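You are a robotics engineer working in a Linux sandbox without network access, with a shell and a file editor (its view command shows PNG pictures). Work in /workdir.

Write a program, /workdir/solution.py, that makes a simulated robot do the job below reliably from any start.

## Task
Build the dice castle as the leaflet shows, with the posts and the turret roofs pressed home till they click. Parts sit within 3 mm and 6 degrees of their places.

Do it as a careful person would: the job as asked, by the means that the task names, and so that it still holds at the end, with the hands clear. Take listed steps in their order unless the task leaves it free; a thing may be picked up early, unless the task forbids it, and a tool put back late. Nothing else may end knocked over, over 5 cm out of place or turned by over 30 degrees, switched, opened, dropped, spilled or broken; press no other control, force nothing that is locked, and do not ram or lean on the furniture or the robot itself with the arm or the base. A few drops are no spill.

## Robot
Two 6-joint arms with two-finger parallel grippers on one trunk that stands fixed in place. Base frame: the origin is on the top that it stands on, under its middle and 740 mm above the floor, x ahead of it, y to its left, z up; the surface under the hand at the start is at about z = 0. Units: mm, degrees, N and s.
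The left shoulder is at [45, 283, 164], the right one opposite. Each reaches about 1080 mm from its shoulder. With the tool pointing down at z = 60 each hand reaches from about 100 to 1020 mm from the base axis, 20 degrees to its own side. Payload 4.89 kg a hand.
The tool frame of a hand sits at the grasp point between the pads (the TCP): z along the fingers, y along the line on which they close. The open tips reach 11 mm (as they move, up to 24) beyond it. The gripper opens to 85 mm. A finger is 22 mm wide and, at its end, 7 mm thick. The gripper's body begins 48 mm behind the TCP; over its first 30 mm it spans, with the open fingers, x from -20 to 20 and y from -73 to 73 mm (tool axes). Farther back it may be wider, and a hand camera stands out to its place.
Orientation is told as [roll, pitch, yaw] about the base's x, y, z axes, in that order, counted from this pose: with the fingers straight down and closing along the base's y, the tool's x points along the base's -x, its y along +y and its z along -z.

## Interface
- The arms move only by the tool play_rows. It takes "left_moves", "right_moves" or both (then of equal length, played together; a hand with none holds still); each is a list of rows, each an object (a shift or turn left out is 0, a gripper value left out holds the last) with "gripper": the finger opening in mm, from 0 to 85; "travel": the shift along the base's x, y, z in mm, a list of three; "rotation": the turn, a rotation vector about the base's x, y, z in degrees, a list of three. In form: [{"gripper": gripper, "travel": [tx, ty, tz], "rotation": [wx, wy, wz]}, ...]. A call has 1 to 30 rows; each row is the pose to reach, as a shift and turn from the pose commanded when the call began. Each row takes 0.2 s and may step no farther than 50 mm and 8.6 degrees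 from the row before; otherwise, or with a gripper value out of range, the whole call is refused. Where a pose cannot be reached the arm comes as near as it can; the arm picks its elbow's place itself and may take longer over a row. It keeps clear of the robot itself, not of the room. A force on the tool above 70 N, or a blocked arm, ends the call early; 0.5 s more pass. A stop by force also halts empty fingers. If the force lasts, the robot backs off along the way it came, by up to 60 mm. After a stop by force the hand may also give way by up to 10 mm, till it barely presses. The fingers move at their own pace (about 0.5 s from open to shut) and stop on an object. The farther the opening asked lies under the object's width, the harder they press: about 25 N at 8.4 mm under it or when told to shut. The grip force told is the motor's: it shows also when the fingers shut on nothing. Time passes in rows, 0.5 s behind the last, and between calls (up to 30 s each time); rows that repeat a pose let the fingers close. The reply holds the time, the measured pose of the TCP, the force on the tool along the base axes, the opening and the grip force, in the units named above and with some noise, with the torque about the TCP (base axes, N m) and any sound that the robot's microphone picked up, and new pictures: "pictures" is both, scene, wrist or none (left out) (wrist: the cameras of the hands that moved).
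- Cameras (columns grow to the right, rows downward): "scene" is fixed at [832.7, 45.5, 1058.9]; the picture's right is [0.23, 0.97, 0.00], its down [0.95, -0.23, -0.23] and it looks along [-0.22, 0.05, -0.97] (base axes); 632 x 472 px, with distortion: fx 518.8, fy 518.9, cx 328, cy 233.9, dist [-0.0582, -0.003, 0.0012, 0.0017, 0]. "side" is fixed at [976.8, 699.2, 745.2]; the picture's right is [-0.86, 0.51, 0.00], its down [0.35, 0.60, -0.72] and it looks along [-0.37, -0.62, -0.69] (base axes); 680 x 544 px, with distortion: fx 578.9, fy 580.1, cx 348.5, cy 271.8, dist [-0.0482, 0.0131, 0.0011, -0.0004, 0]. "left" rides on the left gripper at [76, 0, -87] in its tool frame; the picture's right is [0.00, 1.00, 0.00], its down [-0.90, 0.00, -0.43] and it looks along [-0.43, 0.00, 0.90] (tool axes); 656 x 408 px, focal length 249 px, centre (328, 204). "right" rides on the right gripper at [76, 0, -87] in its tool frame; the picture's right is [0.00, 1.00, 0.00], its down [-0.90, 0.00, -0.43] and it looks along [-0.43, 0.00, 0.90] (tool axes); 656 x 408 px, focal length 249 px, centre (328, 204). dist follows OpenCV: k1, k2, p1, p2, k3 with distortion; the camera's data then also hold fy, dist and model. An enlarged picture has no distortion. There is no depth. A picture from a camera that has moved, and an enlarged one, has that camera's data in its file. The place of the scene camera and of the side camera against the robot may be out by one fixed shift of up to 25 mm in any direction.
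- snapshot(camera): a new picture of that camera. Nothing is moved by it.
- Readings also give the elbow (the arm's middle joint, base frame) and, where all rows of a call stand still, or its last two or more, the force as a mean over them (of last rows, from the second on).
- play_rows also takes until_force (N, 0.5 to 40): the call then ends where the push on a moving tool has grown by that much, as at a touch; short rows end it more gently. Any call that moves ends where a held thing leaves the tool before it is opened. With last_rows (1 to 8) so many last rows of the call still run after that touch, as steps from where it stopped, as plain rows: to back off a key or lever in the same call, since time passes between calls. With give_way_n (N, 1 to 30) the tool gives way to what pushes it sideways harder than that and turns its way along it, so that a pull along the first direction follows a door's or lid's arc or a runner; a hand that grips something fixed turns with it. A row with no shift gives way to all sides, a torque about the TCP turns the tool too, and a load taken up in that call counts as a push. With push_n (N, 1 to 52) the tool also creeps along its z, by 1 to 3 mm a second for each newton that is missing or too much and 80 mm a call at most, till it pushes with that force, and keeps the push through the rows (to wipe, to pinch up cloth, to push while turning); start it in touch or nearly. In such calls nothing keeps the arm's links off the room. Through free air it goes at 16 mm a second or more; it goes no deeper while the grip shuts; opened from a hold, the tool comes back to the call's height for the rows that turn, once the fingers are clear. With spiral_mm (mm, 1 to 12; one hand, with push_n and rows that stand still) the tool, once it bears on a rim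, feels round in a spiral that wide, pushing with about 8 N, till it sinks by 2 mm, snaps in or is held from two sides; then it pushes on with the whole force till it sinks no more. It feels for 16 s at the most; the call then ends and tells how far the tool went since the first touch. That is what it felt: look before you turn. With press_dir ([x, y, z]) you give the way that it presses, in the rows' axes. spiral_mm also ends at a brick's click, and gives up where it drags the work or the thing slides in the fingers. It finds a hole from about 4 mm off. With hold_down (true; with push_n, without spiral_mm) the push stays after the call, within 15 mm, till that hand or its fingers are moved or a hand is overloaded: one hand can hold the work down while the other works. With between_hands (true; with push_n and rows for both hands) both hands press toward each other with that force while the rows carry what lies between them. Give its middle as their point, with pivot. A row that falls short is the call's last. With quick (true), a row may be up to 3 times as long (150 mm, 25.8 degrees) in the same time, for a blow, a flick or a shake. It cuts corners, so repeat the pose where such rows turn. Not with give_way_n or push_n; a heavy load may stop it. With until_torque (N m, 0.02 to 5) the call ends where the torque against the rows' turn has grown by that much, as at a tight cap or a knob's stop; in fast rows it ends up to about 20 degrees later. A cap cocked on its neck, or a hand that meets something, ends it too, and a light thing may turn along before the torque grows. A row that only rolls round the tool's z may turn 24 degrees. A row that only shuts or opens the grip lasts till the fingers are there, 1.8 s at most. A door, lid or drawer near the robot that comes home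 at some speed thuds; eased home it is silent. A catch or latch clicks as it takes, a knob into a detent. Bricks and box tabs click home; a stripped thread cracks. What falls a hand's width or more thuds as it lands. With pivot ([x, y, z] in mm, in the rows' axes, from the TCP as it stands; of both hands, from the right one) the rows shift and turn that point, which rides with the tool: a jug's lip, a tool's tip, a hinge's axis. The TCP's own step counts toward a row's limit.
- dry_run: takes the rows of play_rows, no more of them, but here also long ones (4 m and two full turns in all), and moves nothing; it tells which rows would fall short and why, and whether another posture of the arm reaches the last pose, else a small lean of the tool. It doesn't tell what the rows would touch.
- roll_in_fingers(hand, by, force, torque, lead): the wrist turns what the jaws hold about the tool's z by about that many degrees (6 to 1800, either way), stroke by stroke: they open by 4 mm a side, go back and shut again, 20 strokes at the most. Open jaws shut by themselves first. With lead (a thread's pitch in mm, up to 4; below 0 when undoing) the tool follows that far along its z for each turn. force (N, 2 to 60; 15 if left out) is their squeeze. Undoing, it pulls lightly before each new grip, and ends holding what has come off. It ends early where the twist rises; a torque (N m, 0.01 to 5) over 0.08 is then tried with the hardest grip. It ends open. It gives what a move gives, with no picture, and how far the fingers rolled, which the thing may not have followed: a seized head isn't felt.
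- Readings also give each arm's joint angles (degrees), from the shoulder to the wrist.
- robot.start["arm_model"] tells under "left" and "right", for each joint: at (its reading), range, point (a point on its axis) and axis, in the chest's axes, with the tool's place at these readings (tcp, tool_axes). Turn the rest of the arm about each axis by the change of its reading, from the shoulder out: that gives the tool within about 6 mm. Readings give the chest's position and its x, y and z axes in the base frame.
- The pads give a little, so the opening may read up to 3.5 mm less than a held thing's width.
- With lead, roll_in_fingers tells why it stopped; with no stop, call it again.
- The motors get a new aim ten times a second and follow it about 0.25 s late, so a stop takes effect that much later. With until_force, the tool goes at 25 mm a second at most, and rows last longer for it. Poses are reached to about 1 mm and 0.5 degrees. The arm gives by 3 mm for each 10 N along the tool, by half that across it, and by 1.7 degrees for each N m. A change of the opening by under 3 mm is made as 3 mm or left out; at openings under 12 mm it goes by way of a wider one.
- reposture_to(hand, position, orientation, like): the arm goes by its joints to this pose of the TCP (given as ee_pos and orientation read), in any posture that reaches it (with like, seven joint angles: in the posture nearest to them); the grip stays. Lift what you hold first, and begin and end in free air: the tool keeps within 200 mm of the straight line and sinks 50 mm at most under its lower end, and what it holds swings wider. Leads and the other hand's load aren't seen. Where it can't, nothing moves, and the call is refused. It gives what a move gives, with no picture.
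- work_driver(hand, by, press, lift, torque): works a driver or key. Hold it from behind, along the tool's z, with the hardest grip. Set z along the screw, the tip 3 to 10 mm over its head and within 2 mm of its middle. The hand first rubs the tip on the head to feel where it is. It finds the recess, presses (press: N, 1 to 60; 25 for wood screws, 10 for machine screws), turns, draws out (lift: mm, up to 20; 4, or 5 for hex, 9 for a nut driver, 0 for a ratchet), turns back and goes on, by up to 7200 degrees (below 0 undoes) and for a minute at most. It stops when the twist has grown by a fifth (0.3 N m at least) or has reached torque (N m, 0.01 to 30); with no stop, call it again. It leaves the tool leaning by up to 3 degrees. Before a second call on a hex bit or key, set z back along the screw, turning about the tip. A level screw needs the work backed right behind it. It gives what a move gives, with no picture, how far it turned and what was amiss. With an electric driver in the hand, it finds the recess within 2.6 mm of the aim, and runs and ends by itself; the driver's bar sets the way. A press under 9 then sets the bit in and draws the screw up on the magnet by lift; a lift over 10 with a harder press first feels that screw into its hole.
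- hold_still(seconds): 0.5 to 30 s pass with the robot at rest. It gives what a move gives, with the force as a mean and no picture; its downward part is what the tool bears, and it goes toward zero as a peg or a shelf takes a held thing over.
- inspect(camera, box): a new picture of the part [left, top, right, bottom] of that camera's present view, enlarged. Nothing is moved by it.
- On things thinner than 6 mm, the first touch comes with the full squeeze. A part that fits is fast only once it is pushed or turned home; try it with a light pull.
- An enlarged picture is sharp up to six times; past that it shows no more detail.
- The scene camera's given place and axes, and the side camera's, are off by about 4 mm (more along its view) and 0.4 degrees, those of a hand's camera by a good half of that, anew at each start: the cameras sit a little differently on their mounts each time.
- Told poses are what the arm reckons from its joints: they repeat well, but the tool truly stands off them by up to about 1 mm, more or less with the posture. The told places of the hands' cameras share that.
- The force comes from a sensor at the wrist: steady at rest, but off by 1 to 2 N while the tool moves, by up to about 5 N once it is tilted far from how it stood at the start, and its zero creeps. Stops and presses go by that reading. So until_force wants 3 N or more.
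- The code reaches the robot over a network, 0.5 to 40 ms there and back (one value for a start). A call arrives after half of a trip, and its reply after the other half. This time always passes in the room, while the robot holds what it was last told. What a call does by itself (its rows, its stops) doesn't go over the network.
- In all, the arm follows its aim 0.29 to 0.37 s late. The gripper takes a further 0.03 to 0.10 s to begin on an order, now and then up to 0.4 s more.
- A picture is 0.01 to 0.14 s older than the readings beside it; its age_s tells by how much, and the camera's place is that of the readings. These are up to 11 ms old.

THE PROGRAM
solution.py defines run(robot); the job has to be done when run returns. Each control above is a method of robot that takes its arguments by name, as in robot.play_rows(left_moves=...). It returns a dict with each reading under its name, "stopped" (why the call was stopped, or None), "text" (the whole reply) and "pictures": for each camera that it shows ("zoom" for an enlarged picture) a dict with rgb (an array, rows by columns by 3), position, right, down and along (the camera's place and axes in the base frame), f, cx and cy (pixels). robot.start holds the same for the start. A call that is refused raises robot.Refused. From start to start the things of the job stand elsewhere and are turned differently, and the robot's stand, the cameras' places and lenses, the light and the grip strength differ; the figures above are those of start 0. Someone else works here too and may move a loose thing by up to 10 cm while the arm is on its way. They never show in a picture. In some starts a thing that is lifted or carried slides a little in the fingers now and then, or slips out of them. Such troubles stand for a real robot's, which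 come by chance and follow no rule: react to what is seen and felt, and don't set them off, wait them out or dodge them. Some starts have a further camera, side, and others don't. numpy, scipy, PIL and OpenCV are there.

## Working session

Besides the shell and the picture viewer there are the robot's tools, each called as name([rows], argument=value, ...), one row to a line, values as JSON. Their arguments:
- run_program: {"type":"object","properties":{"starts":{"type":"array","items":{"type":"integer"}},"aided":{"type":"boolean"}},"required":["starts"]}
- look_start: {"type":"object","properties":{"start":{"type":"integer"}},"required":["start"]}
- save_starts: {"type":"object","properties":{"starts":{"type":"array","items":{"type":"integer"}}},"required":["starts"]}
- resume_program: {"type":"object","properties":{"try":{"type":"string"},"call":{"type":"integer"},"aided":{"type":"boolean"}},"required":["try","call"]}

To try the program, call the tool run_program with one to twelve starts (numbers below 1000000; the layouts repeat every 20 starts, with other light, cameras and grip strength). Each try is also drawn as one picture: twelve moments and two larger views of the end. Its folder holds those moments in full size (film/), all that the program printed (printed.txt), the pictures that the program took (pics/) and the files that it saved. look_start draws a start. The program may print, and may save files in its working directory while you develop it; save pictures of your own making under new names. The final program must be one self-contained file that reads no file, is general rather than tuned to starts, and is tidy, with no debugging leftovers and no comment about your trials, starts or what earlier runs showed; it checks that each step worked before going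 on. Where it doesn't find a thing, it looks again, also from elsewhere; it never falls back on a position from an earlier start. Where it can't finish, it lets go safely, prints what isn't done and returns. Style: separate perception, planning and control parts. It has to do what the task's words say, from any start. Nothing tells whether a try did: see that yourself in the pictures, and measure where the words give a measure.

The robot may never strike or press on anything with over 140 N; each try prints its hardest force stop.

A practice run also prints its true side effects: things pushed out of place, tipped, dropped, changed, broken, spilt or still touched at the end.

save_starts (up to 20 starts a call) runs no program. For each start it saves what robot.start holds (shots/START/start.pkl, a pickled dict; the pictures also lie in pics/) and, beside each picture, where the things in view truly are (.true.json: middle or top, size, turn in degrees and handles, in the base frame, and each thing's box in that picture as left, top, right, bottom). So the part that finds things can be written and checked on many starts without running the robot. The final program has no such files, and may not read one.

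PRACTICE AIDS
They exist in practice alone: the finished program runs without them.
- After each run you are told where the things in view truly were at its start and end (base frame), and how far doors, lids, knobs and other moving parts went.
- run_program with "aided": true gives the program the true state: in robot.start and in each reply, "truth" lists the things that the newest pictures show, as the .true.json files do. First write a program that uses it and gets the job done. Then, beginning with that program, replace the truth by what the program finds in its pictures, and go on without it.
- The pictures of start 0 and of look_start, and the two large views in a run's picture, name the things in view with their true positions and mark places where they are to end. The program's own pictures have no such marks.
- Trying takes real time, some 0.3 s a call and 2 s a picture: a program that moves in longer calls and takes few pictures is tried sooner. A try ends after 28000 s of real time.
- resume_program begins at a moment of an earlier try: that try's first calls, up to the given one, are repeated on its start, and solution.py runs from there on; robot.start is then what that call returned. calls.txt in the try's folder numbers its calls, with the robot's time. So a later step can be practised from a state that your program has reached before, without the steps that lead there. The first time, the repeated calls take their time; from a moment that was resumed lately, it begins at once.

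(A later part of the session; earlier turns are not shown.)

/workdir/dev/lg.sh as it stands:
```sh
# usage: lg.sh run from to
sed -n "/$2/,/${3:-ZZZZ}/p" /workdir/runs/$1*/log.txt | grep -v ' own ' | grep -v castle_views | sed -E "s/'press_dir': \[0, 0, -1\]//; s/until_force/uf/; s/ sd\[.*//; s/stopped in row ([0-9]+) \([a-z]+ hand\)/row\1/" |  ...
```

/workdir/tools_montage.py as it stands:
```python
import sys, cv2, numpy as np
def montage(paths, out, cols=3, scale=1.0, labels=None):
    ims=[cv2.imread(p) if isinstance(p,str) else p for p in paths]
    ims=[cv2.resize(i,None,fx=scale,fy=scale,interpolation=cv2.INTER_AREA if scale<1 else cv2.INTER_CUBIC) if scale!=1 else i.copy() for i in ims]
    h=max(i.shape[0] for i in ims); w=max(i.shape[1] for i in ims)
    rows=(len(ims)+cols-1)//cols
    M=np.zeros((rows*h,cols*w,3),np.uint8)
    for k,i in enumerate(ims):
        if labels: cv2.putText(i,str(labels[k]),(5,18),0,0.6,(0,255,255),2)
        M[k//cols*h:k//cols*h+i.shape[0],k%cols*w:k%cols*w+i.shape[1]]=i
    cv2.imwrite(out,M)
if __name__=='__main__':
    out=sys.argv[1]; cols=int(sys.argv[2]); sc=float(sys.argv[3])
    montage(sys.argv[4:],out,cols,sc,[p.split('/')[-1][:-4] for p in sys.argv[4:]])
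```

```bash
cd /workdir; grep -E "STEP|DROP|heard|PRINT|STATE" runs/025_start34/log.txt | cut -c1-150 | awk '{ if ($0!=p) print; p=$0}' | sed -n '1,140p' | grep -vE "STATE" | head -110
```

```text
[  110] STEP 0 ramp
[  156] STEP 1 post
[  181]   #74 t196.4 r {} pos[548.0, -1.5, 133.4] F[-0.9, 0.0, 19.3] w16.0 heard: snap 
[  184] STEP 2 post
[  193]   #87 t219.4 l {} pos[507.5, -80.6, 287.9] F[-0.3, 0.2, -0.3] w25.2 heard: thud 
[  193] DROP post [508.1 -80.4 175.4] rpy[ 0.1 -0.3  0. ]
[  194] PRINT Setback: the post isn't where it was
[  222]   #112 t273.0 l {} pos[547.8, 71.2, 132.6] F[-0.9, 0.0, 13.7] w16.0 heard: snap 
[  226] STEP 3 post
[  246]   #135 t312.9 l {} pos[620.2, -0.9, 132.8] F[0.1, -0.1, 18.5] w16.0 heard: snap 
[  249] STEP 4 post
[  258]   #149 t337.9 l {} pos[614.9, 55.3, 287.7] F[0.4, 0.6, -0.4] w25.2 heard: thud 
[  258] DROP post [615.1  55.3 175.2] rpy[-0.  -0.1 -0.3]
[  259] PRINT Setback: the post isn't where it was
[  344]   #191 t466.4 r {} pos[473.4, 282.7, 514.7] F[-2.0, -1.6, -2.3] w16.0 heard: pop 
[  401]   #247 t554.8 l {} pos[619.8, -1.2, 164.2] F[-1.3, 0.5, 17.6] w0.0 heard: snap 
[  546] STEP 5 plain wall
[  555]   #430 t809.0 r {} pos[522.5, 235.0, 275.5] F[0.4, 0.2, 0.5] w12.0 heard: thud 
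[  555] DROP plain wall [522.1 235.5 171.2] rpy[ 0.3  0.2 -0.5]
[  555] PRINT Setback: the plain wall isn't where it was
[  692]   #540 t1008.7 l {} pos[621.1, -1.9, 183.5] F[-0.2, -0.1, -1.5] w0.0 heard: pop 
[  693]   #541 t1010.0 l {} pos[620.0, -1.1, 198.8] F[-0.1, 0.2, -1.1] w0.0 heard: snap 
[  731]   #576 t1056.9 l {} pos[549.1, -2.5, 184.1] F[-0.7, 0.2, -0.4] w0.0 heard: pop 
[  731]   #577 t1058.2 l {} pos[547.9, -0.6, 198.7] F[-0.8, 0.2, -1.1] w0.0 heard: snap 
[  859] STEP 6 gate wall
[  915]   #732 t1283.7 r {'until_force': 6} pos[622.0, 36.5, 124.8] F[0.2, 0.0, 0.7] w3.2 heard: pop / stopped in row 29 (right hand): TOUCH 
[  953]   #760 t1324.3 r {} pos[619.9, -1.4, 164.0] F[0.1, 0.9, 13.6] w0.0 heard: snap 
[ 1162]   #928 t1550.6 r {} pos[549.3, 70.6, 183.6] F[0.7, -0.2, 0.1] w0.0 heard: pop 
[ 1163]   #929 t1551.9 r {} pos[548.8, 71.6, 200.2] F[0.2, -0.1, 0.3] w0.0 heard: snap 
[ 1200]   #956 t1587.1 r {} pos[548.5, 0.5, 182.2] F[0.7, 0.1, 0.0] w0.0 heard: pop 
[ 1200]   #957 t1588.3 r {} pos[548.2, -0.3, 199.5] F[0.3, 0.4, 0.3] w0.0 heard: snap 
[ 1216] STEP 7 window wall
[ 1228]   #976 t1620.0 l {} pos[574.9, 338.6, 289.7] F[-0.4, 0.3, -0.5] w12.0 heard: thud 
[ 1228] DROP window wall [574.5 338.6 174.4] rpy[ 0.2  0.  89.9]
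[ 1229] PRINT Setback: the window wall isn't where it was
[ 1555] STEP 8 window wall
[ 1976] STEP 9 orange baffle
[ 2009] DROP orange baffle [644.6 220.1 216.9] rpy[ 14.9 -66.1  63.2]
[ 2009] PRINT Setback: the orange baffle isn't where it was
[ 2396]   #1693 t2735.9 r {} pos[620.3, -1.5, 164.2] F[0.1, 0.9, 6.3] w0.0 heard: pop 
[ 2398]   #1694 t2737.1 r {} pos[620.1, -1.3, 164.1] F[0.9, 0.8, 13.9] w0.0 heard: snap 
[ 2418]   #1705 t2752.7 r {} pos[547.7, 70.9, 164.3] F[1.3, 0.9, 5.8] w0.0 heard: pop 
[ 2419]   #1706 t2753.9 r {} pos[547.7, 71.3, 164.2] F[2.0, 0.7, 13.8] w0.0 heard: snap 
[ 2500] STEP 10 yellow baffle
[ 2519] PRINT Setback: the castle has shifted
[ 2809] STEP 11 ring
[ 2891] PRINT Setback: the ring doesn't go in
[ 2948] PRINT Setback: the ring doesn't go in
[ 3006] PRINT Setback: the ring doesn't go in
[ 3061] PRINT Setback: the ring doesn't go in
[ 3116] PRINT Setback: the ring doesn't go in
[ 3201] PRINT Setback: the ring doesn't go in
[ 3255] PRINT Setback: the ring doesn't go in
[ 3313] PRINT Setback: the ring doesn't go in
[ 3371] PRINT Setback: the ring doesn't go in
[ 3426] PRINT Setback: the ring doesn't go in
[ 3509] PRINT Setback: the ring doesn't go in
[ 3566] PRINT Setback: the ring doesn't go in
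[ 3566] PRINT Not done: ring, roof, roof, roof, roof, banner, banner
```

```bash
cd /workdir; cat src/h_control.py
```

```text
# ======================================================================================
# Control: one arm with its gripper and camera
# ======================================================================================

class Setback(Exception):
    """Something did not go as planned; the job looks again and retries."""


class NoWay(Setback):
    """An arm can't get to where it is wanted."""


class Lost(Setback):
    """A thing isn't where it was last seen."""

    def __init__(self, thing):
        super().__init__(f"the {thing.kind.name} isn't where it was")
        self.thing = thing


def camera_pose(picture):
    axes = np.column_stack([picture["right"], picture["down"], picture["along"]])
    return frame(picture["position"], Rotation.from_matrix(axes).as_matrix())


def fixed_view(picture, screens):
    """The view of a camera that stands in the room, freed of its distortion."""
    lens = np.array([[picture["f"], 0, picture["cx"] - 0.5], [0, picture["f"], picture["cy"] - 0.5], [0, 0, 1]])
    rgb = cv2.undistort(picture["rgb"], lens, np.array(picture.get("dist", np.zeros(5)), float))
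    return View({**picture, "rgb": rgb}, camera_pose(picture), mat_colour([picture]), screens)


def eased(rows):
    """Shares of the way, row by row, that start and end gently; rows is the count needed at full speed."""
    count = int(np.ceil(rows)) + 2
    speeds = np.minimum(np.minimum(np.arange(count) + 1, count - np.arange(count)) / 2.5, 1)
    return np.cumsum(speeds) / speeds.sum()


class Link:
    """The calls to the robot, and its latest readings."""

    def __init__(self, robot):
        self.robot, self.readings = robot, robot.start
        self.clicks = 0         # how many parts have been heard to snap home and not to pop out again

    def call(self, name, **arguments):
        try:
            reply = getattr(self.robot, name)(**arguments)
        except self.robot.Refused as refusal:
            raise Setback(f"the robot refused a call: {refusal}") from refusal
        if "left_ee_pos" in reply:
            self.readings = reply
        for line in reply.get("text", "").splitlines():
            if line.startswith("heard:"):
                self.clicks += line.count("snap") + line.count("click") - line.count("pop")
        return reply


class Arm:
    """Rows are reckoned from the measured pose, so each move also takes up the error that the last one left."""

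    ROW_MM, ROW_DEGREES = 44, 7.6
    PRESS_NEWTONS = 30
    SPLAY = 0.125       # how far the hand gives outward for each millimetre that it gives upward

    def __init__(self, link, side):
        self.link, self.side, start = link, side, link.readings
        self.kinematics = Kinematics(start["arm_model"][side], np.array(start["chest position"]))
        picture = start["pictures"][side]
        self.mount = inverse(self.pose) @ camera_pose(picture)
        self.lens = View(picture, np.eye(4), None)
        self.mat_colour = mat_colour([picture])
        self.load = None        # the Thing in the fingers, posed in the tool's frame
        self.tare = np.zeros(3)     # the force that was read in free air before the latest touch

    def reading(self, name):
        return self.link.readings[f"{self.side}_{name}"]

    @property
    def pose(self):
        axes = Rotation.from_euler("xyz", self.reading("orientation"), degrees=True).as_matrix()
        return frame(self.reading("ee_pos"), axes) @ HAND_DOWN

    @property
    def body(self):
        angles = self.kinematics.joints(self.pose)
        angles = np.delete(self.reading("joint angles"), 2) if angles is None else angles
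        return Body(self.kinematics, angles, float(np.clip(self.reading("width"), 0, 85)), self.load)

    def play(self, poses, opening=None, **options):
        origin = self.pose
        rows = [{"travel": (pose[:3, 3] - origin[:3, 3]).tolist(), "rotation": turn_between(origin, pose).tolist()}
                for pose in poses]
        if opening is not None:
            rows[0]["gripper"] = float(opening)
        reply = self.link.call("play_rows", **{f"{self.side}_moves": rows}, **options)
        self.check_load()
        if reply["stopped"] and not options:
            raise Setback(f"the {self.side} arm was stopped: {reply['stopped']}")
        if not reply["stopped"] and np.any(np.greater(gap_between(self.pose, poses[-1]), (9, 4))):
            raise NoWay(f"the {self.side} arm fell short")
        return reply

    @property
    def carried(self):
        """The thing in the fingers, posed in the base frame."""
        return Thing(self.load.kind, self.pose @ self.load.pose)

    def check_load(self):
        if self.load and self.reading("width") < 1:
            dropped, self.load = self.carried, None
            raise Lost(dropped)

    def _rows(self, path):
        """Eased rows along a path, which gives a pose for each share of the way."""
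        shares = np.linspace(0, 1, 25)
        poses = [path(share) for share in shares]
        steps = [max(mm / self.ROW_MM, degrees / self.ROW_DEGREES) + 1e-6
                 for mm, degrees in map(gap_between, poses, poses[1:])]
        progress = np.concatenate([[0], np.cumsum(steps)])
        legs = int(progress[-1] // 18) + 1
        return [[path(np.interp((leg + share) / legs * progress[-1], progress, shares))
                 for share in eased(progress[-1] / legs)] for leg in range(legs)]

    def follow(self, corners, opening=None):
        """Moves through the corners of a route."""
        rows = []
        for start, end in zip(corners, corners[1:]):
            if np.abs(end - start).max() > 0.05:
                angles = self.kinematics.leg(start, end)
                for leg in self._rows(lambda share: self.kinematics.chain(angles(share))[0]):
                    if rows and (len(rows) + len(leg) > 29 or max(gap_between(self.pose, p)[1] for p in leg) > 170):
                        self.play(rows, opening)
                        rows = []
                    rows += leg
        self.play(rows or [self.pose], opening)

    def line(self, goal, opening=None):
        start = self.pose
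        for leg in self._rows(lambda share: blend(start, goal, share)):
            self.play(leg, opening)

    def feel(self, start, goal, newtons, first=0, last=10):
        """Follows a line till something pushes back, creeping along its first and last millimetres."""
        length, self.tare = gap_between(start, goal)[0], np.array(self.reading("wrist_force"))
        first, last = min(first, length / 2), min(last, length / 2)
        marks = np.unique(np.concatenate([
            np.linspace(0, first, int(first / 1.3) + 1), np.linspace(first, length - last, int(length / 40) + 2),
            np.linspace(length - last, length, int(last / 1.3) + 1)]))
        return self.play([blend(start, goal, mark / length) for mark in marks], until_force=newtons)

    def nudge(self, travel, rows=3):
        """Shifts the commanded pose; against something firm that changes the force rather than the place."""
        self.link.call("play_rows", **{f"{self.side}_moves": [{"travel": travel.tolist()}] * rows})

    def press(self, clicks, depth):
        """From a touch, presses down till so many clicks stand, or in full; returns how far the arm then gives.

        A push from the side levers the posts out of their catches, so each step also steers away from any.
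        """
        start, ordered, calm = self.pose[:3, 3], np.zeros(3), 0
        down = -Z - self.SPLAY * unit((start - self.body.centres[0]) * (1, 1, 0))
        for _ in range(14):
            force = self.reading("wrist_force") - self.tare
            sideways, missing = np.hypot(*force[:2]), self.PRESS_NEWTONS - force[2]
            is_home = self.link.clicks >= clicks or start[2] - self.pose[2, 3] > depth
            calm += sideways < 0.8 and missing < 3
            if calm == 2 or (is_home and sideways < 1.2):
                break
            step = np.clip(0.2 * force, -0.6, 0.6) * (1, 1, 0) + np.clip(0.45 * missing, 0, 3.5 * (not is_home)) * down
            self.nudge(step)
            ordered += step
        return self.pose[:3, 3] - start - ordered

    def grip(self, opening):
        self.play([self.pose] * 2, opening)
        return self.reading("width")

    def let_go(self):
        """Opens the fingers and draws back along them."""
        self.load = None
        self.grip(min(self.reading("width") + 14, 85))
        self.back_off()

    def back_off(self):
        self.line(self.pose @ shift(z=-HOVER))

    def look(self, points, screens):
        """An enlarged picture that holds these points, as far as they are in the camera's view."""
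        tool, lens = self.pose, self.lens
        pixels = np.clip(lens.project(apply(inverse(tool @ self.mount), points)), 0, lens.size)
        low, high = pixels.min(axis=0), pixels.max(axis=0)
        size = lens.size * np.clip(np.max((high - low + 12) / lens.size), 1 / 6, 1)
        corner = np.clip((low + high - size) / 2, 0, lens.size - size)
        box = [int(value) for value in (*corner, *np.minimum(np.ceil(corner + size), lens.size))]
        picture = self.link.call("inspect", camera=self.side, box=box)["pictures"]["zoom"]
        view = View(picture, tool @ self.mount, self.mat_colour, self.body.screens(own_camera=True)[:1] + screens)
        view.side, view.tool = self.side, tool
        return view
```

```bash
cd /workdir; W=170 sh dev/lg.sh 025_start34 "STEP 4 post" "STEP 5" | head -120
```

```text
[  249] STEP 4 post
[  249]   plan post [ 499.8 -160.1   16. ] rpy[0.  0.  2.3] truth-model [0.2 0.1 0. ] tilt 0 turn None 0.0 l0w16>l0
[  253]    fit32 grasp post v1 sup0.88 d[ 1.5 -0.3 -0.1 -0.2 -0.1 -1.7]
[  254]   #145 t330.1 l {'uf': 5} pos[501.5, -160.2, 128.8] F[0.0, 0.4, 0.1] w30.0  
[  258]   #149 t337.9 l {} pos[614.9, 55.3, 287.7] F[0.4, 0.6, -0.4] w25.2 heard: thud 
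[  258] DROP post [615.1  55.3 175.2] rpy[-0.  -0.1 -0.3]
[  259] PRINT Setback: the post isn't where it was
[  259]    at check_load < play < _play < grip < _play < follow < travel < insert < mount < _mount < persist
[  259] STATE 4a1 call 150 t 339.2
[  270]   search post 3 views -> None (5s)
[  270]    saved search 33
[  305]   search post 8 views -> [618.1  55.2  42. ] rpy[-100.7   54.5  150.2] tilt 96 s0.63 truth-model [ 2.5  7.8 -1.1] tilt 87 turn None (16s)
[  305]    saved search 34
[  321]   search post 3 views -> [621.6  56.8  48.5] rpy[-116.7   51.5  134.2] tilt 106 s0.60 truth-model [1.1 3.3 1.9] tilt 87 turn None (4s)
[  321]    saved search 35
[  328]   plan post [621.6  56.8  48.5] rpy[-116.7   51.5  134.2] truth-model [1.1 3.3 1.9] tilt 87 turn None 6.8 r35w16>>l0
[  334]    fit36 grasp post v1 sup0.68 d[-1.6  0.3  0.1 -0.8  0.8 -5. ]
[  335]   #187 t454.2 r {'uf': 5} pos[621.7, 29.5, 55.8] F[-0.6, 0.8, 2.1] w30.0  
[  344]   #191 t466.4 r {} pos[473.4, 282.7, 514.7] F[-2.0, -1.6, -2.3] w16.0 heard: pop 
[  349]    fit37 grasp post v1 sup0.61 d[ 0.5 -1.  -0.5  6.2 -4.3  3.4]
[  350]    fit38 grasp post v1 sup0.72 d[-1.2 -3.2 -2.   4.8 -3.6  2.2]
[  351]    fit39 grasp post v1 sup0.70 d[-0.1 -0.6 -0.5  0.3 -0.2 -0. ]
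[  353]   #200 t481.8 l {'uf': 5} pos[620.8, 210.6, 353.8] F[1.2, 0.1, -2.0] w30.0  
[  365]    fit41 sight_load post v2 sup0.79 d[-0.3  0.   0.4 -0.1  0.5  0.3]
[  368]    fit43 sight_load post v2 sup0.77 d[-0.2  0.  -1.1  0.1 -0.1 -0.4]
[  370]   #212 t508.4 l {'uf': 6} pos[619.8, 71.0, 132.3] F[-0.2, 0.2, -0.1] w16.0 row13: TOUCH 
[  379]    fit45 <lambda> post v2 sup0.84 d[-0.4  0.3  0.6 -0.1  0.  -0.4]
[  381]   #225 t524.4 l {'uf': 3} pos[619.9, 70.6, 166.6] F[-0.3, 0.1, 0.7] w0.0 row9: TOUCH 
[  399]   #244 t551.2 l {'uf': 3} pos[619.8, -1.2, 165.7] F[0.0, -0.3, 0.4] w0.0 row10: TOUCH 
[  401]   #247 t554.8 l {} pos[619.8, -1.2, 164.2] F[-1.3, 0.5, 17.6] w0.0 heard: snap 
[  408]   #256 t568.3 l {'uf': 3} pos[547.7, 70.8, 164.6] F[-0.5, 0.5, 0.5] w0.0 row12: TOUCH 
[  415]   #267 t582.9 l {'uf': 3} pos[547.6, -1.2, 164.6] F[0.0, 0.5, 0.9] w0.0 row11: TOUCH 
[  428]   #283 t604.1 l {'uf': 3} pos[620.1, 70.0, 166.5] F[-0.5, -0.5, 0.7] w0.0 row9: TOUCH 
[  439]   #296 t621.1 l {'uf': 3} pos[619.1, -1.0, 164.4] F[-0.6, 0.0, 0.6] w0.0 row11: TOUCH 
[  450]   #309 t639.0 l {'uf': 3} pos[547.5, 71.2, 164.5] F[-0.2, 0.1, 0.7] w0.0 row11: TOUCH 
[  458]   #320 t653.7 l {'uf': 3} pos[547.6, 0.2, 164.5] F[-0.1, 0.1, 0.6] w0.0 row11: TOUCH 
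[  466]   #329 t666.5 l {'uf': 3} pos[620.1, 71.0, 166.6] F[-0.4, 0.6, 0.6] w0.0 row9: TOUCH 
[  478]   #341 t682.4 l {'uf': 3} pos[619.9, -0.6, 164.4] F[-0.4, -0.3, 0.8] w0.0 row11: TOUCH 
[  490]   #354 t700.4 l {'uf': 3} pos[547.9, 71.2, 164.4] F[0.2, -0.2, -0.1] w0.0 row11: TOUCH 
[  498]   #364 t714.0 l {'uf': 3} pos[546.8, -1.2, 164.6] F[0.0, 0.6, 0.6] w0.0 row11: TOUCH 
[  507]   #375 t729.3 l {'uf': 3} pos[620.9, 71.1, 166.3] F[-1.0, 0.8, -0.3] w0.0 row10: TOUCH 
[  517]   #387 t745.1 l {'uf': 3} pos[619.5, -0.7, 164.5] F[-0.7, 0.3, 0.4] w0.0 row11: TOUCH 
[  527]   #400 t763.1 l {'uf': 3} pos[547.4, 71.3, 164.3] F[-0.4, 0.4, 0.3] w0.0 row11: TOUCH 
[  537]   #411 t777.8 l {'uf': 3} pos[547.1, -0.7, 164.4] F[-0.3, 0.7, 0.5] w0.0 row10: TOUCH 
[  546]    truth-model [-0.7  0.   2. ] tilt 180 turn None clicks 3
[  546] STATE 5 call 422 t 790.7
[  546] STEP 5 plain wall
```

```bash
cd /workdir; grep -nE "#(18[5-9]|19[0-3]|21[0-9]|22[0-9]|23[0-9]|24[0-7]) " runs/025_start34/log.txt | cut -c1-170 | head -60; grep -E "^ *(18[7-9]|19[0-2]|21[0-9]|22[0-9]|23[0-9])\b" runs/025_start34/calls.txt | cut -c1-200 | head -50
```

```text
110:[  335]   #187 t454.2 r {'until_force': 5} pos[621.7, 29.5, 55.8] F[-0.6, 0.8, 2.1] w30.0  
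111:[  344]   #191 t466.4 r {} pos[473.4, 282.7, 514.7] F[-2.0, -1.6, -2.3] w16.0 heard: pop 
124:[  370]   #212 t508.4 l {'until_force': 6} pos[619.8, 71.0, 132.3] F[-0.2, 0.2, -0.1] w16.0 stopped in row 13 (left hand): TOUCH 
129:[  381]   #225 t524.4 l {'until_force': 3} pos[619.9, 70.6, 166.6] F[-0.3, 0.1, 0.7] w0.0 stopped in row 9 (left hand): TOUCH 
130:[  399]   #244 t551.2 l {'until_force': 3} pos[619.8, -1.2, 165.7] F[0.0, -0.3, 0.4] w0.0 stopped in row 10 (left hand): TOUCH 
131:[  401]   #247 t554.8 l {} pos[619.8, -1.2, 164.2] F[-1.3, 0.5, 17.6] w0.0 heard: snap 
187 454.2 s play_rows
188 455.4 s play_rows
189 456.6 s play_rows
190 459.9 s play_rows
191 466.4 s play_rows
192 469.0 s play_rows
210 504.4 s inspect
211 504.4 s inspect
212 508.4 s play_rows
213 509.6 s play_rows
214 510.8 s play_rows
215 512.0 s play_rows
216 513.2 s play_rows
217 514.4 s play_rows
218 515.6 s play_rows
219 517.2 s play_rows
220 518.6 s play_rows
221 518.7 s inspect
222 518.7 s inspect
223 520.8 s play_rows
224 522.0 s play_rows
225 524.4 s play_rows
226 525.6 s play_rows
227 526.8 s play_rows
228 528.0 s play_rows
229 529.2 s play_rows
230 530.4 s play_rows
231 531.6 s play_rows
232 532.9 s play_rows
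233 534.0 s play_rows
234 535.3 s play_rows
235 536.5 s play_rows
236 537.7 s play_rows
237 538.9 s play_rows
238 540.1 s play_rows
239 541.3 s play_rows
```

```bash
cd /workdir; cat dev/trace.py | head -120; cat dev/drop.py; cat dev/r2.py
```

```text
# ---- dev tracing: logs calls, fits and truth; saves states for resume_program ----
import traceback
exec(open('/workdir/dev/dbg2.py').read().split('def survey_views')[0])
_N=[0]; _PIC=[0]; _TRUTH=[None]; _ON=[True]
NAMES={'dice ramp':'ramp','battlement ring':'ring','corner post':'post','turret roof':'roof'}
_ocall=Link.call
def _call(self,name,**a):
    _N[0]+=1
    try: r=_ocall(self,name,**a)
    except Setback as e:
        log('REFUSED',name,e); raise
    if r.get('truth'): _TRUTH[0]=r['truth']
    if name!='inspect':
        side='left' if 'left_moves' in a else 'right'
        opts={k:v for k,v in a.items() if not k.endswith('_moves')}
        extra=[l for l in r['text'].split('\n') if not l.startswith(('left_','right_','t:','chest','left joints','right joints')) and l.strip()]
        if opts or extra:
            log(f"  #{_N[0]} t{r.get('t')} {side[0]} {opts} pos{r.get(side+'_ee_pos')} F{r.get(side+'_wrist_force')} w{r.get(side+'_width')}",' / '.join(extra).replace('the force on the tool changed by as much as was asked','TOUCH').split('; the commanded pose')[0][:260],r.get('sound',r.get('sounds','')))
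    return r
Link.call=_call
_ofit=Fit.__init__
def _fit(self,group,unc,views,others=(),*a,**k):
    _ofit(self,group,unc,views,others,*a,**k)
    who=sys._getframe(1).f_code.co_name
    if who in('_sightings','find_leaflet','calibrate','_place_leaflet') or not _ON[0]: return
    g=[tuple(m) for m in group]; shape=g[0][0]
    name=next((v.name for v in _NAMED.values() if isinstance(v,Kind) and (v.shape is shape or v.rests[-1][1] is shape)),'?')
    c=apply(self.pose,shape.centre); tw=twist_between(g[0][1],self.pose,apply(g[0][1],shape.centre))
    if name=='base' and len(views)==1 and unc[0,0]<1.5: 
        log(f"    own sup{self.support:.2f} d{np.round(tw,1)}"); return
    _PIC[0]+=1
    sd=np.sqrt(np.diag(self.covariance))
    log(f"   fit{_PIC[0]} {who} {name} v{len(views)} sup{self.support:.2f} d{np.round(tw,1)} sd{np.round(sd,1)}")
    if len(views)<=3:
        moved=[(s,self.motion@p) for s,p in g]
        ims=[overlay(v,moved+[tuple(o) for o in others if np.linalg.norm(apply(tuple(o)[1],tuple(o)[0].centre)-c)<130]) for v in views]
        cv2.imwrite(f'fit{_PIC[0]:03d}.jpg',np.hstack(ims),[1,80])
Fit.__init__=_fit
def save_state(B,label):
    dump((B,_N[0],{k:v for k,v in B.crew.link.readings.items() if k not in('pictures','truth')},B.crew.link.clicks),f'state_{label}.pkl'); log(f'STATE {label} call {_N[0]} t {B.crew.link.readings["t"]}')
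def builder_for(robot):
    if robot.start['t']>0:
        B,n,*more=load(open('/workdir/dev/resume.txt').read().strip(),Link(robot)); _N[0]=n
        B.crew.link.clicks=more[1] if more else B.scene.clicks_due
        return B,True
    return Builder(robot),False
def truth_near(thing):
    c=[t for t in _TRUTH[0] or [] if NAMES.get(t['name'],t['name'])==thing.kind.name]
    if not c: return None
    t=min(c,key=lambda t:np.linalg.norm(t['centre']-thing.centre))
    return f"truth-model {np.round(t['centre']-thing.centre,1)} tilt {t.get('tilt')} turn {t.get('turn')}"
np.set_printoptions(suppress=True,linewidth=200)

# ---- dev: deliberate drops, to practise the recoveries ----
_dice=np.random.default_rng(int(os.getcwd().split('start')[-1].split('_')[0]) if 'start' in os.getcwd() else 0)
_TODO=set()
for _group,_count in eval(open('/workdir/dev/drops.txt').read()): _TODO|=set(int(i) for i in _dice.permutation(_group)[:_count])
_ROWS=[None]
_otake=Fetcher.take
def _take(self,reach,thing):
    arm=_otake(self,reach,thing); n=len(self.crew.scene.castle)-1
    if n in _TODO: _TODO.discard(n); _ROWS[0]=int(_dice.integers(3,15))
    return arm
Fetcher.take=_take
_oplay=Arm.play
def _play(self,poses,opening=None,**o):
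    if _ROWS[0] is None or not self.load or o: return _oplay(self,poses,opening,**o)
    if len(poses)<_ROWS[0]:
        _ROWS[0]-=len(poses); return _oplay(self,poses,opening,**o)
    n,_ROWS[0]=_ROWS[0],None; origin=self.pose
    rows=[{"travel":(p[:3,3]-origin[:3,3]).tolist(),"rotation":turn_between(origin,p).tolist()} for p in poses[:n]]
    rows[max(n-3,0)]["gripper"]=float(min(85,self.reading("width")+9))
    self.link.call("play_rows",**{f"{self.side}_moves":rows+rows[-1:]*2})
    log('DROP',self.load.kind.name,describe(self.carried.pose))
    self.grip(0)
    raise Setback('drop did not work')
Arm.play=_play

_print=print
_SET=[]
_B=[None]
def print(*a,**k):
    if 'file' in k: return _print(*a,**k)
    log('PRINT',*a)
    if str(a[0]).startswith('Setback'):
        _SET.append(f'{len(_B[0].scene.castle)-1 if _B[0].scene else "S"}:'+a[0][9:].replace('the ','').replace(" isn't where it was",' lost')[:50])
        log('   at',' < '.join(f.name for f in traceback.extract_tb(sys.exc_info()[2])[::-1]))
_omount=Builder.mount
def _mount(self,attempt,step):
    if attempt: save_state(self,f'{len(self.scene.castle)-1}a{attempt}')
    _omount(self,attempt,step)
Builder.mount=_mount
_oplan=Fetcher.plan
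def _plan(self,thing,step):
    p=_oplan(self,thing,step)
    lean=lambda r: f"{r.side[0]}{angle_between((r.pose@r.hold.tool)[:3,2],-Z):.0f}"
    log('  plan',thing.kind.name,describe(thing.pose),truth_near(thing),f"{p.cost:.1f} {lean(p.take)}w{p.take.hold.width}{'>>' if p.give else '_' if p.stopover is not None else '>'}{lean(p.leave)}" if p else 'NONE')
    return p
Fetcher.plan=_plan
_ofo=Search.find_one
def _find_one(self,kind):
    t=time.time(); s=_ofo(self,kind)
    log('  search',kind.name,len(self.views),'views ->',s and f"{describe(s.thing.pose)} tilt {angle_between(s.thing.pose[:3,2],Z):.0f} s{s.support:.2f} {truth_near(s.thing)}",f'({time.time()-t:.0f}s)')
    if _SET:
        _PIC[0]+=1; dump((self.views,self.corner,self.far_corner,self.cell,self.known,self.mat,{kind:1},_TRUTH[0]),f'search{_PIC[0]:03d}.pkl'); log('   saved search',_PIC[0])
    return s
Search.find_one=_find_one
def run(robot):
    B,resumed=builder_for(robot); _B[0]=B
    try:
        if not resumed:
            B.persist(lambda attempt: B.surveyor.first_survey()); save_state(B,0)
        for step in B.steps_left:
            n=len(B.scene.castle)-1
            if n>=int(open('/workdir/dev/upto.txt').read()): return _print('stopped at',n,_SET)
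            log('STEP',n,step.kind.name)
            B.persist(B.mount,step); B.persist(B.secure)
            log('  ',truth_near(B.scene.castle[-1]),'clicks',B.crew.link.clicks)
            save_state(B,n+1)
        B.persist(B.clear_hands)
        _print('BUILT clicks',B.crew.link.clicks,_SET)
    except Setback:
        B.give_up(); _print('GAVE UP',_SET)
    except Exception:
        log(traceback.format_exc()); _print('CRASH',traceback.format_exc()[-300:],_SET)
```

```bash
cd /workdir; ls runs/025_start34 | head -30 | tr '\n' ' '; python3 tools_montage.py /tmp/m.png 1 0.9 runs/025_start34/fit043.jpg runs/025_start34/fit045.jpg runs/025_start34/fit036.jpg; cat dev/mk.sh; grep -n "#7[0-9] \|#11[0-2] " runs/025_start34/log.txt | cut -c1-150
```

```text
calls.txt film film.png fit001.jpg fit002.jpg fit003.jpg fit004.jpg fit005.jpg fit006.jpg fit007.jpg fit008.jpg fit009.jpg fit010.jpg fit011.jpg fit012.jpg fit013.jpg fit014.jpg fit015.jpg fit016.jpg fit018.jpg fit019.jpg fit020.jpg fit021.jpg fit022.jpg fit023.jpg fit024.jpg fit025.jpg fit026.jpg fit027.jpg fit028.jpg cd /workdir; cat src/*.py dev/hooks.py "$@" > solution.py; python3 -m py_compile solution.py && rm -rf __pycache__
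35:[  177]   #71 t192.8 r {'until_force': 6} pos[548.6, -1.2, 134.5] F[-0.2, -0.2, 1.3] w16.0 stopped in row 13 (right hand): TOUCH 
36:[  181]   #74 t196.4 r {} pos[548.0, -1.5, 133.4] F[-0.9, 0.0, 19.3] w16.0 heard: snap 
65:[  221]   #110 t270.6 l {'until_force': 6} pos[548.0, 71.2, 133.8] F[0.2, 0.3, 0.5] w16.0 stopped in row 12 (left hand): TOUCH 
66:[  222]   #112 t273.0 l {} pos[547.8, 71.2, 132.6] F[-0.9, 0.0, 13.7] w16.0 heard: snap 
```

View /tmp/m.png

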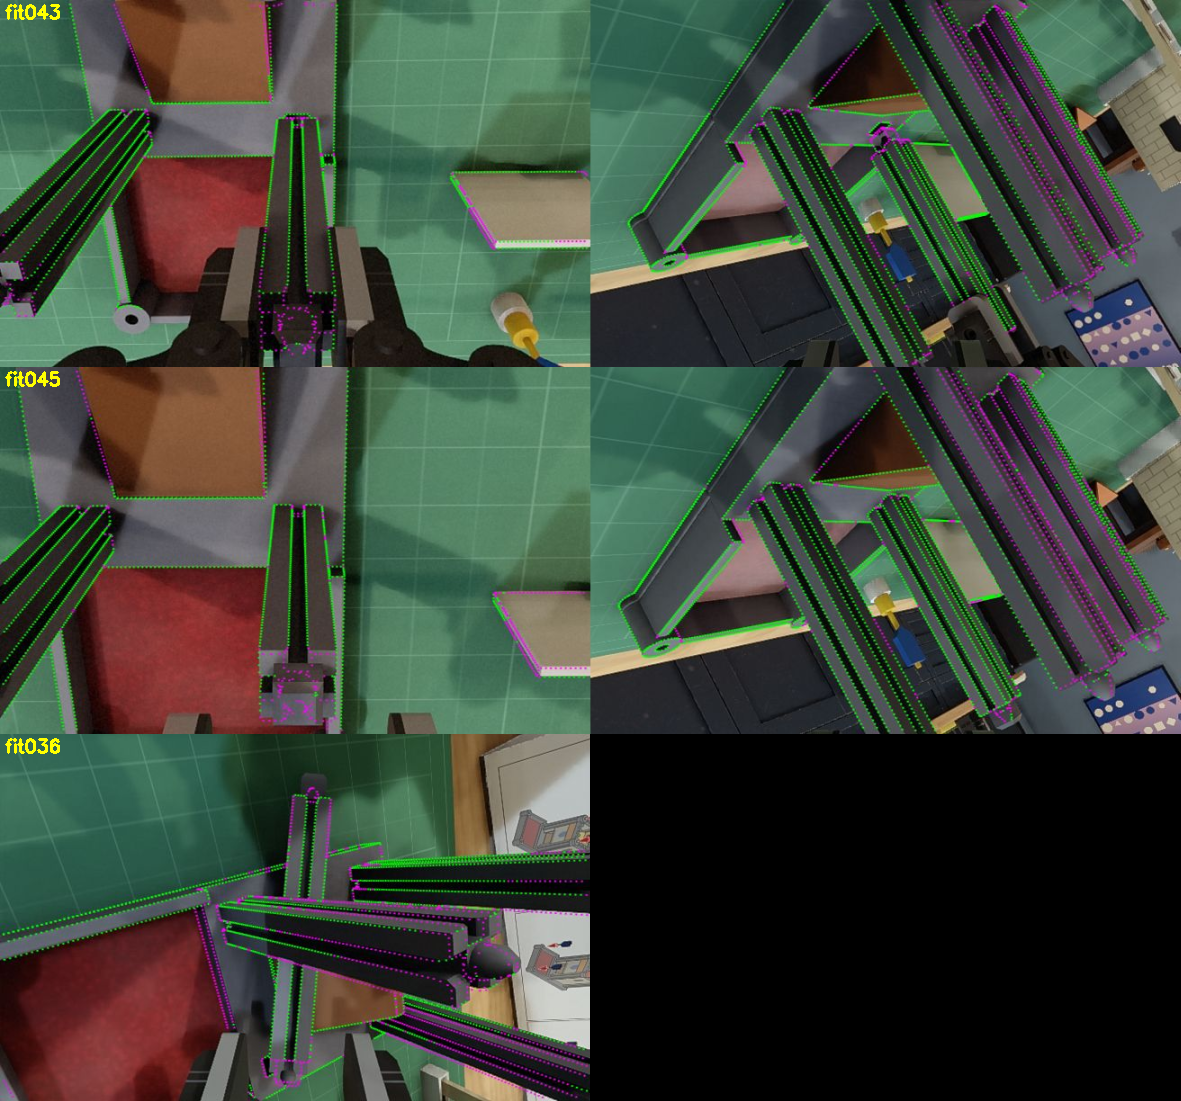

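```bash
cd /workdir; cat src/d_fit.py
```

```text
# ======================================================================================
# Perception: pictures, and fitting a shape to their edges
# ======================================================================================

# Each paint from lit to shaded, as log(red/green), log(blue/green) and log brightness against the mat's colour,
# with how far a colour may stray from that line.
PAINTS = {
    "mat": ([(0.10, 0.06, 0.4), (0.0, 0.03, 0.0), (-0.4, 0.0, -0.9)], 0.10),
    "wood": ([(0.69, 0.01, 0.9), (0.81, -0.20, 0.25), (0.93, -0.38, -0.3)], 0.045),
    "pale": ([(0.52, 0.26, 1.0), (0.61, 0.12, 0.55), (0.66, 0.05, -0.1)], 0.055),
    "grey": ([(0.53, 0.35, 0.4), (0.54, 0.34, -0.4)], 0.06),
    "dark": ([(0.55, 0.33, -0.5), (0.58, 0.28, -2.2)], 0.17),
    "brown": ([(0.88, -0.03, 0.15), (1.10, -0.30, -0.6), (1.30, -0.60, -1.5)], 0.07),
    "orange": ([(1.08, -0.35, 0.4), (1.27, -1.0, -0.25), (1.5, -1.6, -0.9)], 0.11),
    "yellow": ([(0.66, -0.6, 0.65), (0.72, -1.25, 0.0), (0.8, -1.7, -0.7)], 0.13),
    "red": ([(1.6, 0.05, -0.1), (2.2, 0.07, -0.8), (2.5, 0.0, -1.6)], 0.16),
    "felt": ([(1.1, 0.26, 0.1), (1.95, 0.36, -1.1)], 0.08),
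    "blue": ([(0.1, 0.72, 0.2), (-0.9, 1.1, -1.0)], 0.18),
}
LOOKS_LIKE = {"pale": {"pale": 1, "wood": 0.42, "grey": 0.3}, "paper": {"pale": 1, "grey": 1},
              "grey": {"grey": 1, "dark": 1}, "brown": {"brown": 1, "red": 0.6, "orange": 0.3}}


def log_colours(rgb):
    return np.log(rgb.astype(np.float32) + 4)


def mat_colour(pictures):
    """The mat's colour as a camera shows it, which tells that camera's gain and colour cast."""
    colours = np.vstack([log_colours(picture["rgb"][::3, ::3]).reshape(-1, 3) for picture in pictures])
    green = (colours[:, 1] > colours[:, 0] + 0.3) & (colours[:, 1] > colours[:, 2] + 0.08) & (colours[:, 1] > 3.6)
    return np.median(colours[green], axis=0) if green.sum() > 300 else np.log([72, 125, 95])


class Palette:
    """A table from colours to the chance that they show each paint."""

    LOW, STEP, COUNT = np.array([-1.4, -2.0, -2.6]), np.array([0.03, 0.03, 0.12]), (150, 120, 34)
    SCALE = np.array([1, 1, 0.35])      # brightness varies more than hue

    def __init__(self):
        grid = np.float32((self.LOW + np.indices(self.COUNT, np.int16).reshape(3, -1).T * self.STEP) * self.SCALE)
        chances = {}
        for name, (line, stray) in PAINTS.items():
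            line, miss = np.float32(np.array(line) * self.SCALE), np.inf
            for a, b in zip(line, line[1:]):
                nearest = a + np.clip((grid - a) @ (b - a) / np.sum((b - a) ** 2), 0, 1)[:, None] * (b - a)
                miss = np.minimum(miss, np.sum((grid - nearest) ** 2, axis=1))
            chances[name] = (1 + miss / (6 * stray ** 2)) ** -4 / stray
        total = sum(chances.values()) + 0.01
        self.tables = {name: np.float16(sum(share * chances[paint] for paint, share in shares.items()) / total)
                       for name, shares in ({name: {name: 1} for name in PAINTS} | LOOKS_LIKE).items()}

    def entries(self, rgb, mat):
        colours = cv2.GaussianBlur(log_colours(rgb), (0, 0), 0.6) - np.float32(mat)
        features = colours @ np.float32([[1, 0, 1 / 3], [-1, -1, 1 / 3], [0, 1, 1 / 3]])
        index = np.rint((features - self.LOW) / self.STEP).astype(int)
        return np.int32(np.ravel_multi_index(tuple(np.moveaxis(index, -1, 0)), self.COUNT, mode="clip"))


PALETTE = Palette()


def covered(points, eye, screens):
    """Which points some (shape, pose) pairs hide from the eye."""
    hidden = np.zeros(len(points), bool)
    for shape, pose in screens:
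        back = inverse(pose)
        hidden[~hidden] = shape.hides(apply(back, points[~hidden]), apply(back, eye))
    return hidden


class View:
    """A picture with its camera's pose, the mat's colour in it, and the solid things known to stand in its way."""

    def __init__(self, picture, camera, mat, screens=()):
        self.rgb, self.camera, self.mat, self.screens = picture["rgb"], camera, mat, list(screens)
        self.focal = picture["f"]
        self.middle = np.array([picture["cx"], picture["cy"]]) - 0.5
        self.size = np.array(self.rgb.shape[1::-1])
        self._slopes = {}

    def project(self, points):
        local = apply(inverse(self.camera), points)
        return self.middle + self.focal * local[..., :2] / np.maximum(local[..., 2:], 1.0)

    def ray(self, pixels):
        flat = (np.asarray(pixels, float) - self.middle) / self.focal
        return unit(np.concatenate([flat, np.ones_like(flat[..., :1])], axis=-1) @ self.camera[:3, :3].T)

    def on_level(self, pixels, z):
        rays = self.ray(pixels)
        return self.camera[:3, 3] + rays * (z - self.camera[2, 3]) / np.minimum(rays[..., 2:], -1e-3)

    def contains(self, pixels, border=0):
        return np.all((pixels >= border) & (pixels <= self.size - 1 - border), axis=-1)

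    def screened(self, points, others=()):
        """Which points the hands or the given (shape, pose) pairs cover."""
        return covered(points, self.camera[:3, 3], [*self.screens, *others])

    def slopes(self, blur):
        """Colour gradients along x and y at a scale, and the level of their noise."""
        if blur not in self._slopes:
            image = cv2.GaussianBlur(np.log(self.rgb.astype(np.float32) + 25), (0, 0), blur)
            dx, dy = (cv2.Sobel(image, cv2.CV_32F, i, 1 - i, scale=blur / 8) for i in (1, 0))
            self._slopes[blur] = dx, dy, float(np.median(np.linalg.norm(dx[::4, ::4], axis=2))) + 0.002
        return self._slopes[blur]

    def entries(self):
        return PALETTE.entries(self.rgb, self.mat)

    def paint(self, name, where=np.s_[:]):
        """How well the pixels (or those at an index) match a paint, from 0 to 1."""
        return np.float32(PALETTE.tables[name][self.entries[where]])

    def outline(self, solid, pose):
        """The corners, in pixels, of the outline of as much of a solid as lies before the camera."""
        points = apply(pose, solid.vertices)
        ahead = lambda points: apply(inverse(self.camera), points)[:, 2] > 10
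        if not ahead(points).all():
            points = apply(pose, np.linspace(*np.array(solid.edges).transpose(1, 0, 2)[:2], 8)).reshape(-1, 3)
            points = points[ahead(points)]
        return cv2.convexHull(np.float32(self.project(points)))[:, 0] if len(points) > 2 else np.zeros((0, 2))

    def open_pixels(self):
        """1 where no screen covers the picture, else 0."""
        mask = np.ones(self.rgb.shape[:2], np.uint8)
        for outline in (self.outline(solid, pose) for shape, pose in self.screens for solid in shape.solids):
            if len(outline):
                cv2.fillConvexPoly(mask, np.int32(outline), 0)
        return mask

    def homography(self, corner, cell):
        """From the cells of a level grid with that corner to pixels."""
        lens = np.array([[self.focal, 0, self.middle[0]], [0, self.focal, self.middle[1]], [0, 0, 1]])
        return lens @ inverse(self.camera)[:3] @ np.column_stack([(cell, 0, 0, 0), (0, cell, 0, 0), (*corner, 1)])


def sample(image, pixels):
    pixels = np.asarray(pixels, np.float32)
    grid = pixels.reshape(len(pixels), -1, 2)
    values = cv2.remap(image, grid[..., 0], grid[..., 1], cv2.INTER_LINEAR, borderMode=cv2.BORDER_REPLICATE)
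    return values.reshape(pixels.shape[:-1] + image.shape[2:])


def spread(mm, degrees, axes=None):
    """A pose's uncertainty: columns are shifts and turns of one standard deviation."""
    axes = np.eye(3) if axes is None else axes[:3, :3]
    columns = np.zeros((6, 6))
    columns[:3, :3], columns[3:, 3:] = axes * np.broadcast_to(mm, 3), axes * np.broadcast_to(degrees, 3)
    return columns


def nudged(pose, twist, pivot):
    return shift(*(pivot + twist[:3])) @ turn(twist[3:]) @ shift(*-pivot) @ pose


class EdgeMatches:
    """The visible edge points of a posed shape in a view, each with the picture's edges near it."""

    CANDIDATES = 4

    def __init__(self, shape, pose, view, others, most):
        self.view, edges = view, shape.edges
        eye = apply(inverse(pose), view.camera[:3, 3])
        sight = eye - edges.point
        faces = np.sum(sight * edges.left, axis=1), np.sum(sight * edges.right, axis=1)
        wanted = np.where(edges.rounded, faces[0] * faces[1] <= 0, np.maximum(*faces) > 0)
        wanted &= np.abs(np.sum(unit(sight) * edges.along, axis=1)) < 0.97
        wanted &= view.contains(view.project(apply(pose, edges.point)), 3)
        index = np.flatnonzero(wanted)
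        index = index[::len(index) // (2 * most) + 1]
        index = index[~shape.hides(edges.point[index], eye)]
        index = index[~view.screened(apply(pose, edges.point[index]), others)]
        self.count, self.local, self.paints = len(index), edges.point[index], edges.paint[index]
        self.points = apply(pose, self.local)
        self.pixels = view.project(self.points)
        step = lambda directions: view.project(self.points + 0.1 * directions @ pose[:3, :3].T) - self.pixels
        self.normals = unit(step(edges.along[index]))[:, ::-1] * (1, -1)
        self.normals *= np.where(np.sum(step(edges.inward[index]) * self.normals, axis=1) > 0, 1, -1)[:, None]
        # How many pixels a point moves across its edge for a millimetre along each base axis.
        self.pull = np.stack([np.sum((view.project(self.points + 0.01 * axis) - self.pixels) * self.normals, axis=1)
                              for axis in (X, Y, Z)], axis=1) * 100

    def jacobian(self, pivot):
        return np.hstack([self.pull, np.radians(np.cross(self.points - pivot, self.pull))])

    def search(self, reach):
        """Finds the edges within reach (pixels) that have the part's paint on their inner side."""
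        self.blur = blur = 1 if reach <= 16 else 2 if reach <= 36 else 4
        offsets = np.arange(-int(reach / blur) - 1, int(reach / blur) + 2) * float(blur)
        pixels = self.pixels[:, None] + offsets[:, None] * self.normals[:, None]
        dx, dy, noise = self.view.slopes(blur)
        dx, dy, (nx, ny) = sample(dx, pixels), sample(dy, pixels), self.normals.T[:, :, None, None]
        across, along = np.linalg.norm(dx * nx + dy * ny, axis=2), np.linalg.norm(dx * ny - dy * nx, axis=2)
        before, here, after = across[:, :-2], across[:, 1:-1], across[:, 2:]
        is_edge = (here > before) & (here >= after) & (here > 2.5 * noise) & (here > 1.8 * along[:, 1:-1])
        strength = np.where(is_edge & self.view.contains(pixels[:, 1:-1], 1), here / (here + 6 * noise), 0)
        inner = pixels[:, 1:-1] + (1.5 + 1.5 * blur) * self.normals[:, None]
        inner = np.clip(np.rint(inner), 0, self.view.size - 1).astype(int)
        for name in set(self.paints):
            rows = self.paints == name
            strength[rows] *= 0.2 + 0.8 * self.view.paint(name, (inner[rows, :, 1], inner[rows, :, 0]))
        place = offsets[1:-1] + blur * (before - after) / np.minimum(2 * (before - 2 * here + after), -1e-9)
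        best = np.argsort(-strength, axis=1)[:, :self.CANDIDATES]
        self.strength = np.take_along_axis(strength, best, 1)
        self.offsets = np.where(self.strength > 0, np.take_along_axis(place, best, 1), 1e3)


class Fit:
    """The pose of a rigid group of (shape, pose) pairs from the edges in some views, given the guess' uncertainty.

    pose is that of the first; support is the share of the visible edges that the pictures confirm.
    """

    STAGES = (1.0, 0.3, 0.08, 0.0)
    INDEPENDENT = 30        # the edge points of a view count as this many separate measurements

    def __init__(self, group, uncertainty, views, others=(), stages=STAGES, most=350, pivot=None):
        group = [tuple(member) for member in group]
        self.pose, self.motion = group[0][1], np.eye(4)
        self.support = self.quality = self.surprise = 0.0
        self.covariance = uncertainty @ uncertainty.T
        pivot = apply(self.pose, group[0][0].centre) if pivot is None else pivot
        state, dice = np.zeros(6), np.random.default_rng(0)
        for scale in stages:
            moved = [(shape, self.motion @ pose) for shape, pose in group]
            found = [[EdgeMatches(shape, pose, view, [*moved[:i], *moved[i + 1:], *others], most)
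                      for i, (shape, pose) in enumerate(moved)] for view in views]
            self.matches, weights = [], []
            for in_view in found:
                count = sum(matches.count for matches in in_view)
                self.matches += [matches for matches in in_view if matches.count and count >= 8]
                weights += [self.INDEPENDENT / max(count, 100)] * (count if count >= 8 else 0)
            if not self.matches:
                return
            slopes = [matches.jacobian(apply(self.motion, pivot)) @ uncertainty for matches in self.matches]
            for matches, slope in zip(self.matches, slopes):
                matches.search(np.clip(2.5 * scale * np.percentile(np.linalg.norm(slope, axis=1), 80), 5, 90))
            self._slope, self._weight = np.vstack(slopes), np.array(weights)
            self._offsets = np.vstack([matches.offsets for matches in self.matches])
            self._strength = np.vstack([matches.strength for matches in self.matches])
            self._blur = np.concatenate([np.full(matches.count, matches.blur) for matches in self.matches])
            steps = [self._descend(start, state) for start in self._starts(scale, state, dice)]
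            step = max(steps, key=lambda step: self._merit(step[None], state, 1.0)[0])
            state = state + step
            self.motion = nudged(np.eye(4), uncertainty @ state, pivot)
            self.pose = self.motion @ group[0][1]
        self.residuals, self.weights = self._nearest(step, 1.0)
        self.support = float(np.mean((np.abs(self.residuals) < 1.6) & (self.weights > 0.04)))
        self.quality = float(np.mean(self.weights))
        self.covariance = uncertainty @ np.linalg.inv(self._normal_matrix(self.weights)) @ uncertainty.T
        self.surprise = float(np.linalg.norm(state))

    def _starts(self, scale, state, dice):
        """The standing pose and the most promising of many random ones near it."""
        starts = np.zeros((1, 6))
        if scale > 0:
            tries = dice.normal(size=(900, 6)) * scale * dice.uniform(0.4, 1.4, (900, 1))
            for keep in (30, 5):
                tries = tries[np.argsort(-self._merit(tries, state, 2.5, stride=3))[:keep]]
                if keep > 5:
                    tries = np.repeat(tries, 20, axis=0) + dice.normal(size=(20 * keep, 6)) * scale * 0.25
            starts = np.vstack([starts, tries])
        return starts

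    def _merit(self, steps, state, width, stride=1):
        rows = slice(None, None, stride)
        moved = (steps @ self._slope[rows].T).astype(np.float32)
        miss = (self._offsets[rows].astype(np.float32) - moved[..., None]) / (width * self._blur[rows, None])
        hit = np.max(self._strength[rows] / (1 + miss * miss), axis=2)
        return 6 * stride * hit @ self._weight[rows] - 0.5 * np.sum((state + steps) ** 2, axis=1)

    def _nearest(self, step, width):
        miss = self._offsets - (self._slope @ step)[:, None]
        weights = self._strength / (1 + (miss / (width * self._blur[:, None])) ** 2) ** 2
        rows, best = np.arange(len(miss)), np.argmax(weights, axis=1)
        return miss[rows, best], weights[rows, best]

    def _normal_matrix(self, weights):
        return np.eye(6) + self._slope.T @ (self._slope * (weights * self._weight * 4 / self._blur ** 2)[:, None])

    def _descend(self, step, state):
        for width in (3, 2.5, 2, 1.5, 1.2, 1, 1, 1):
            miss, weights = self._nearest(step, width)
            push = self._slope.T @ (weights * self._weight * 4 / self._blur ** 2 * miss) - (state + step)
            step = step + np.linalg.solve(self._normal_matrix(weights), push)
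        return step
```

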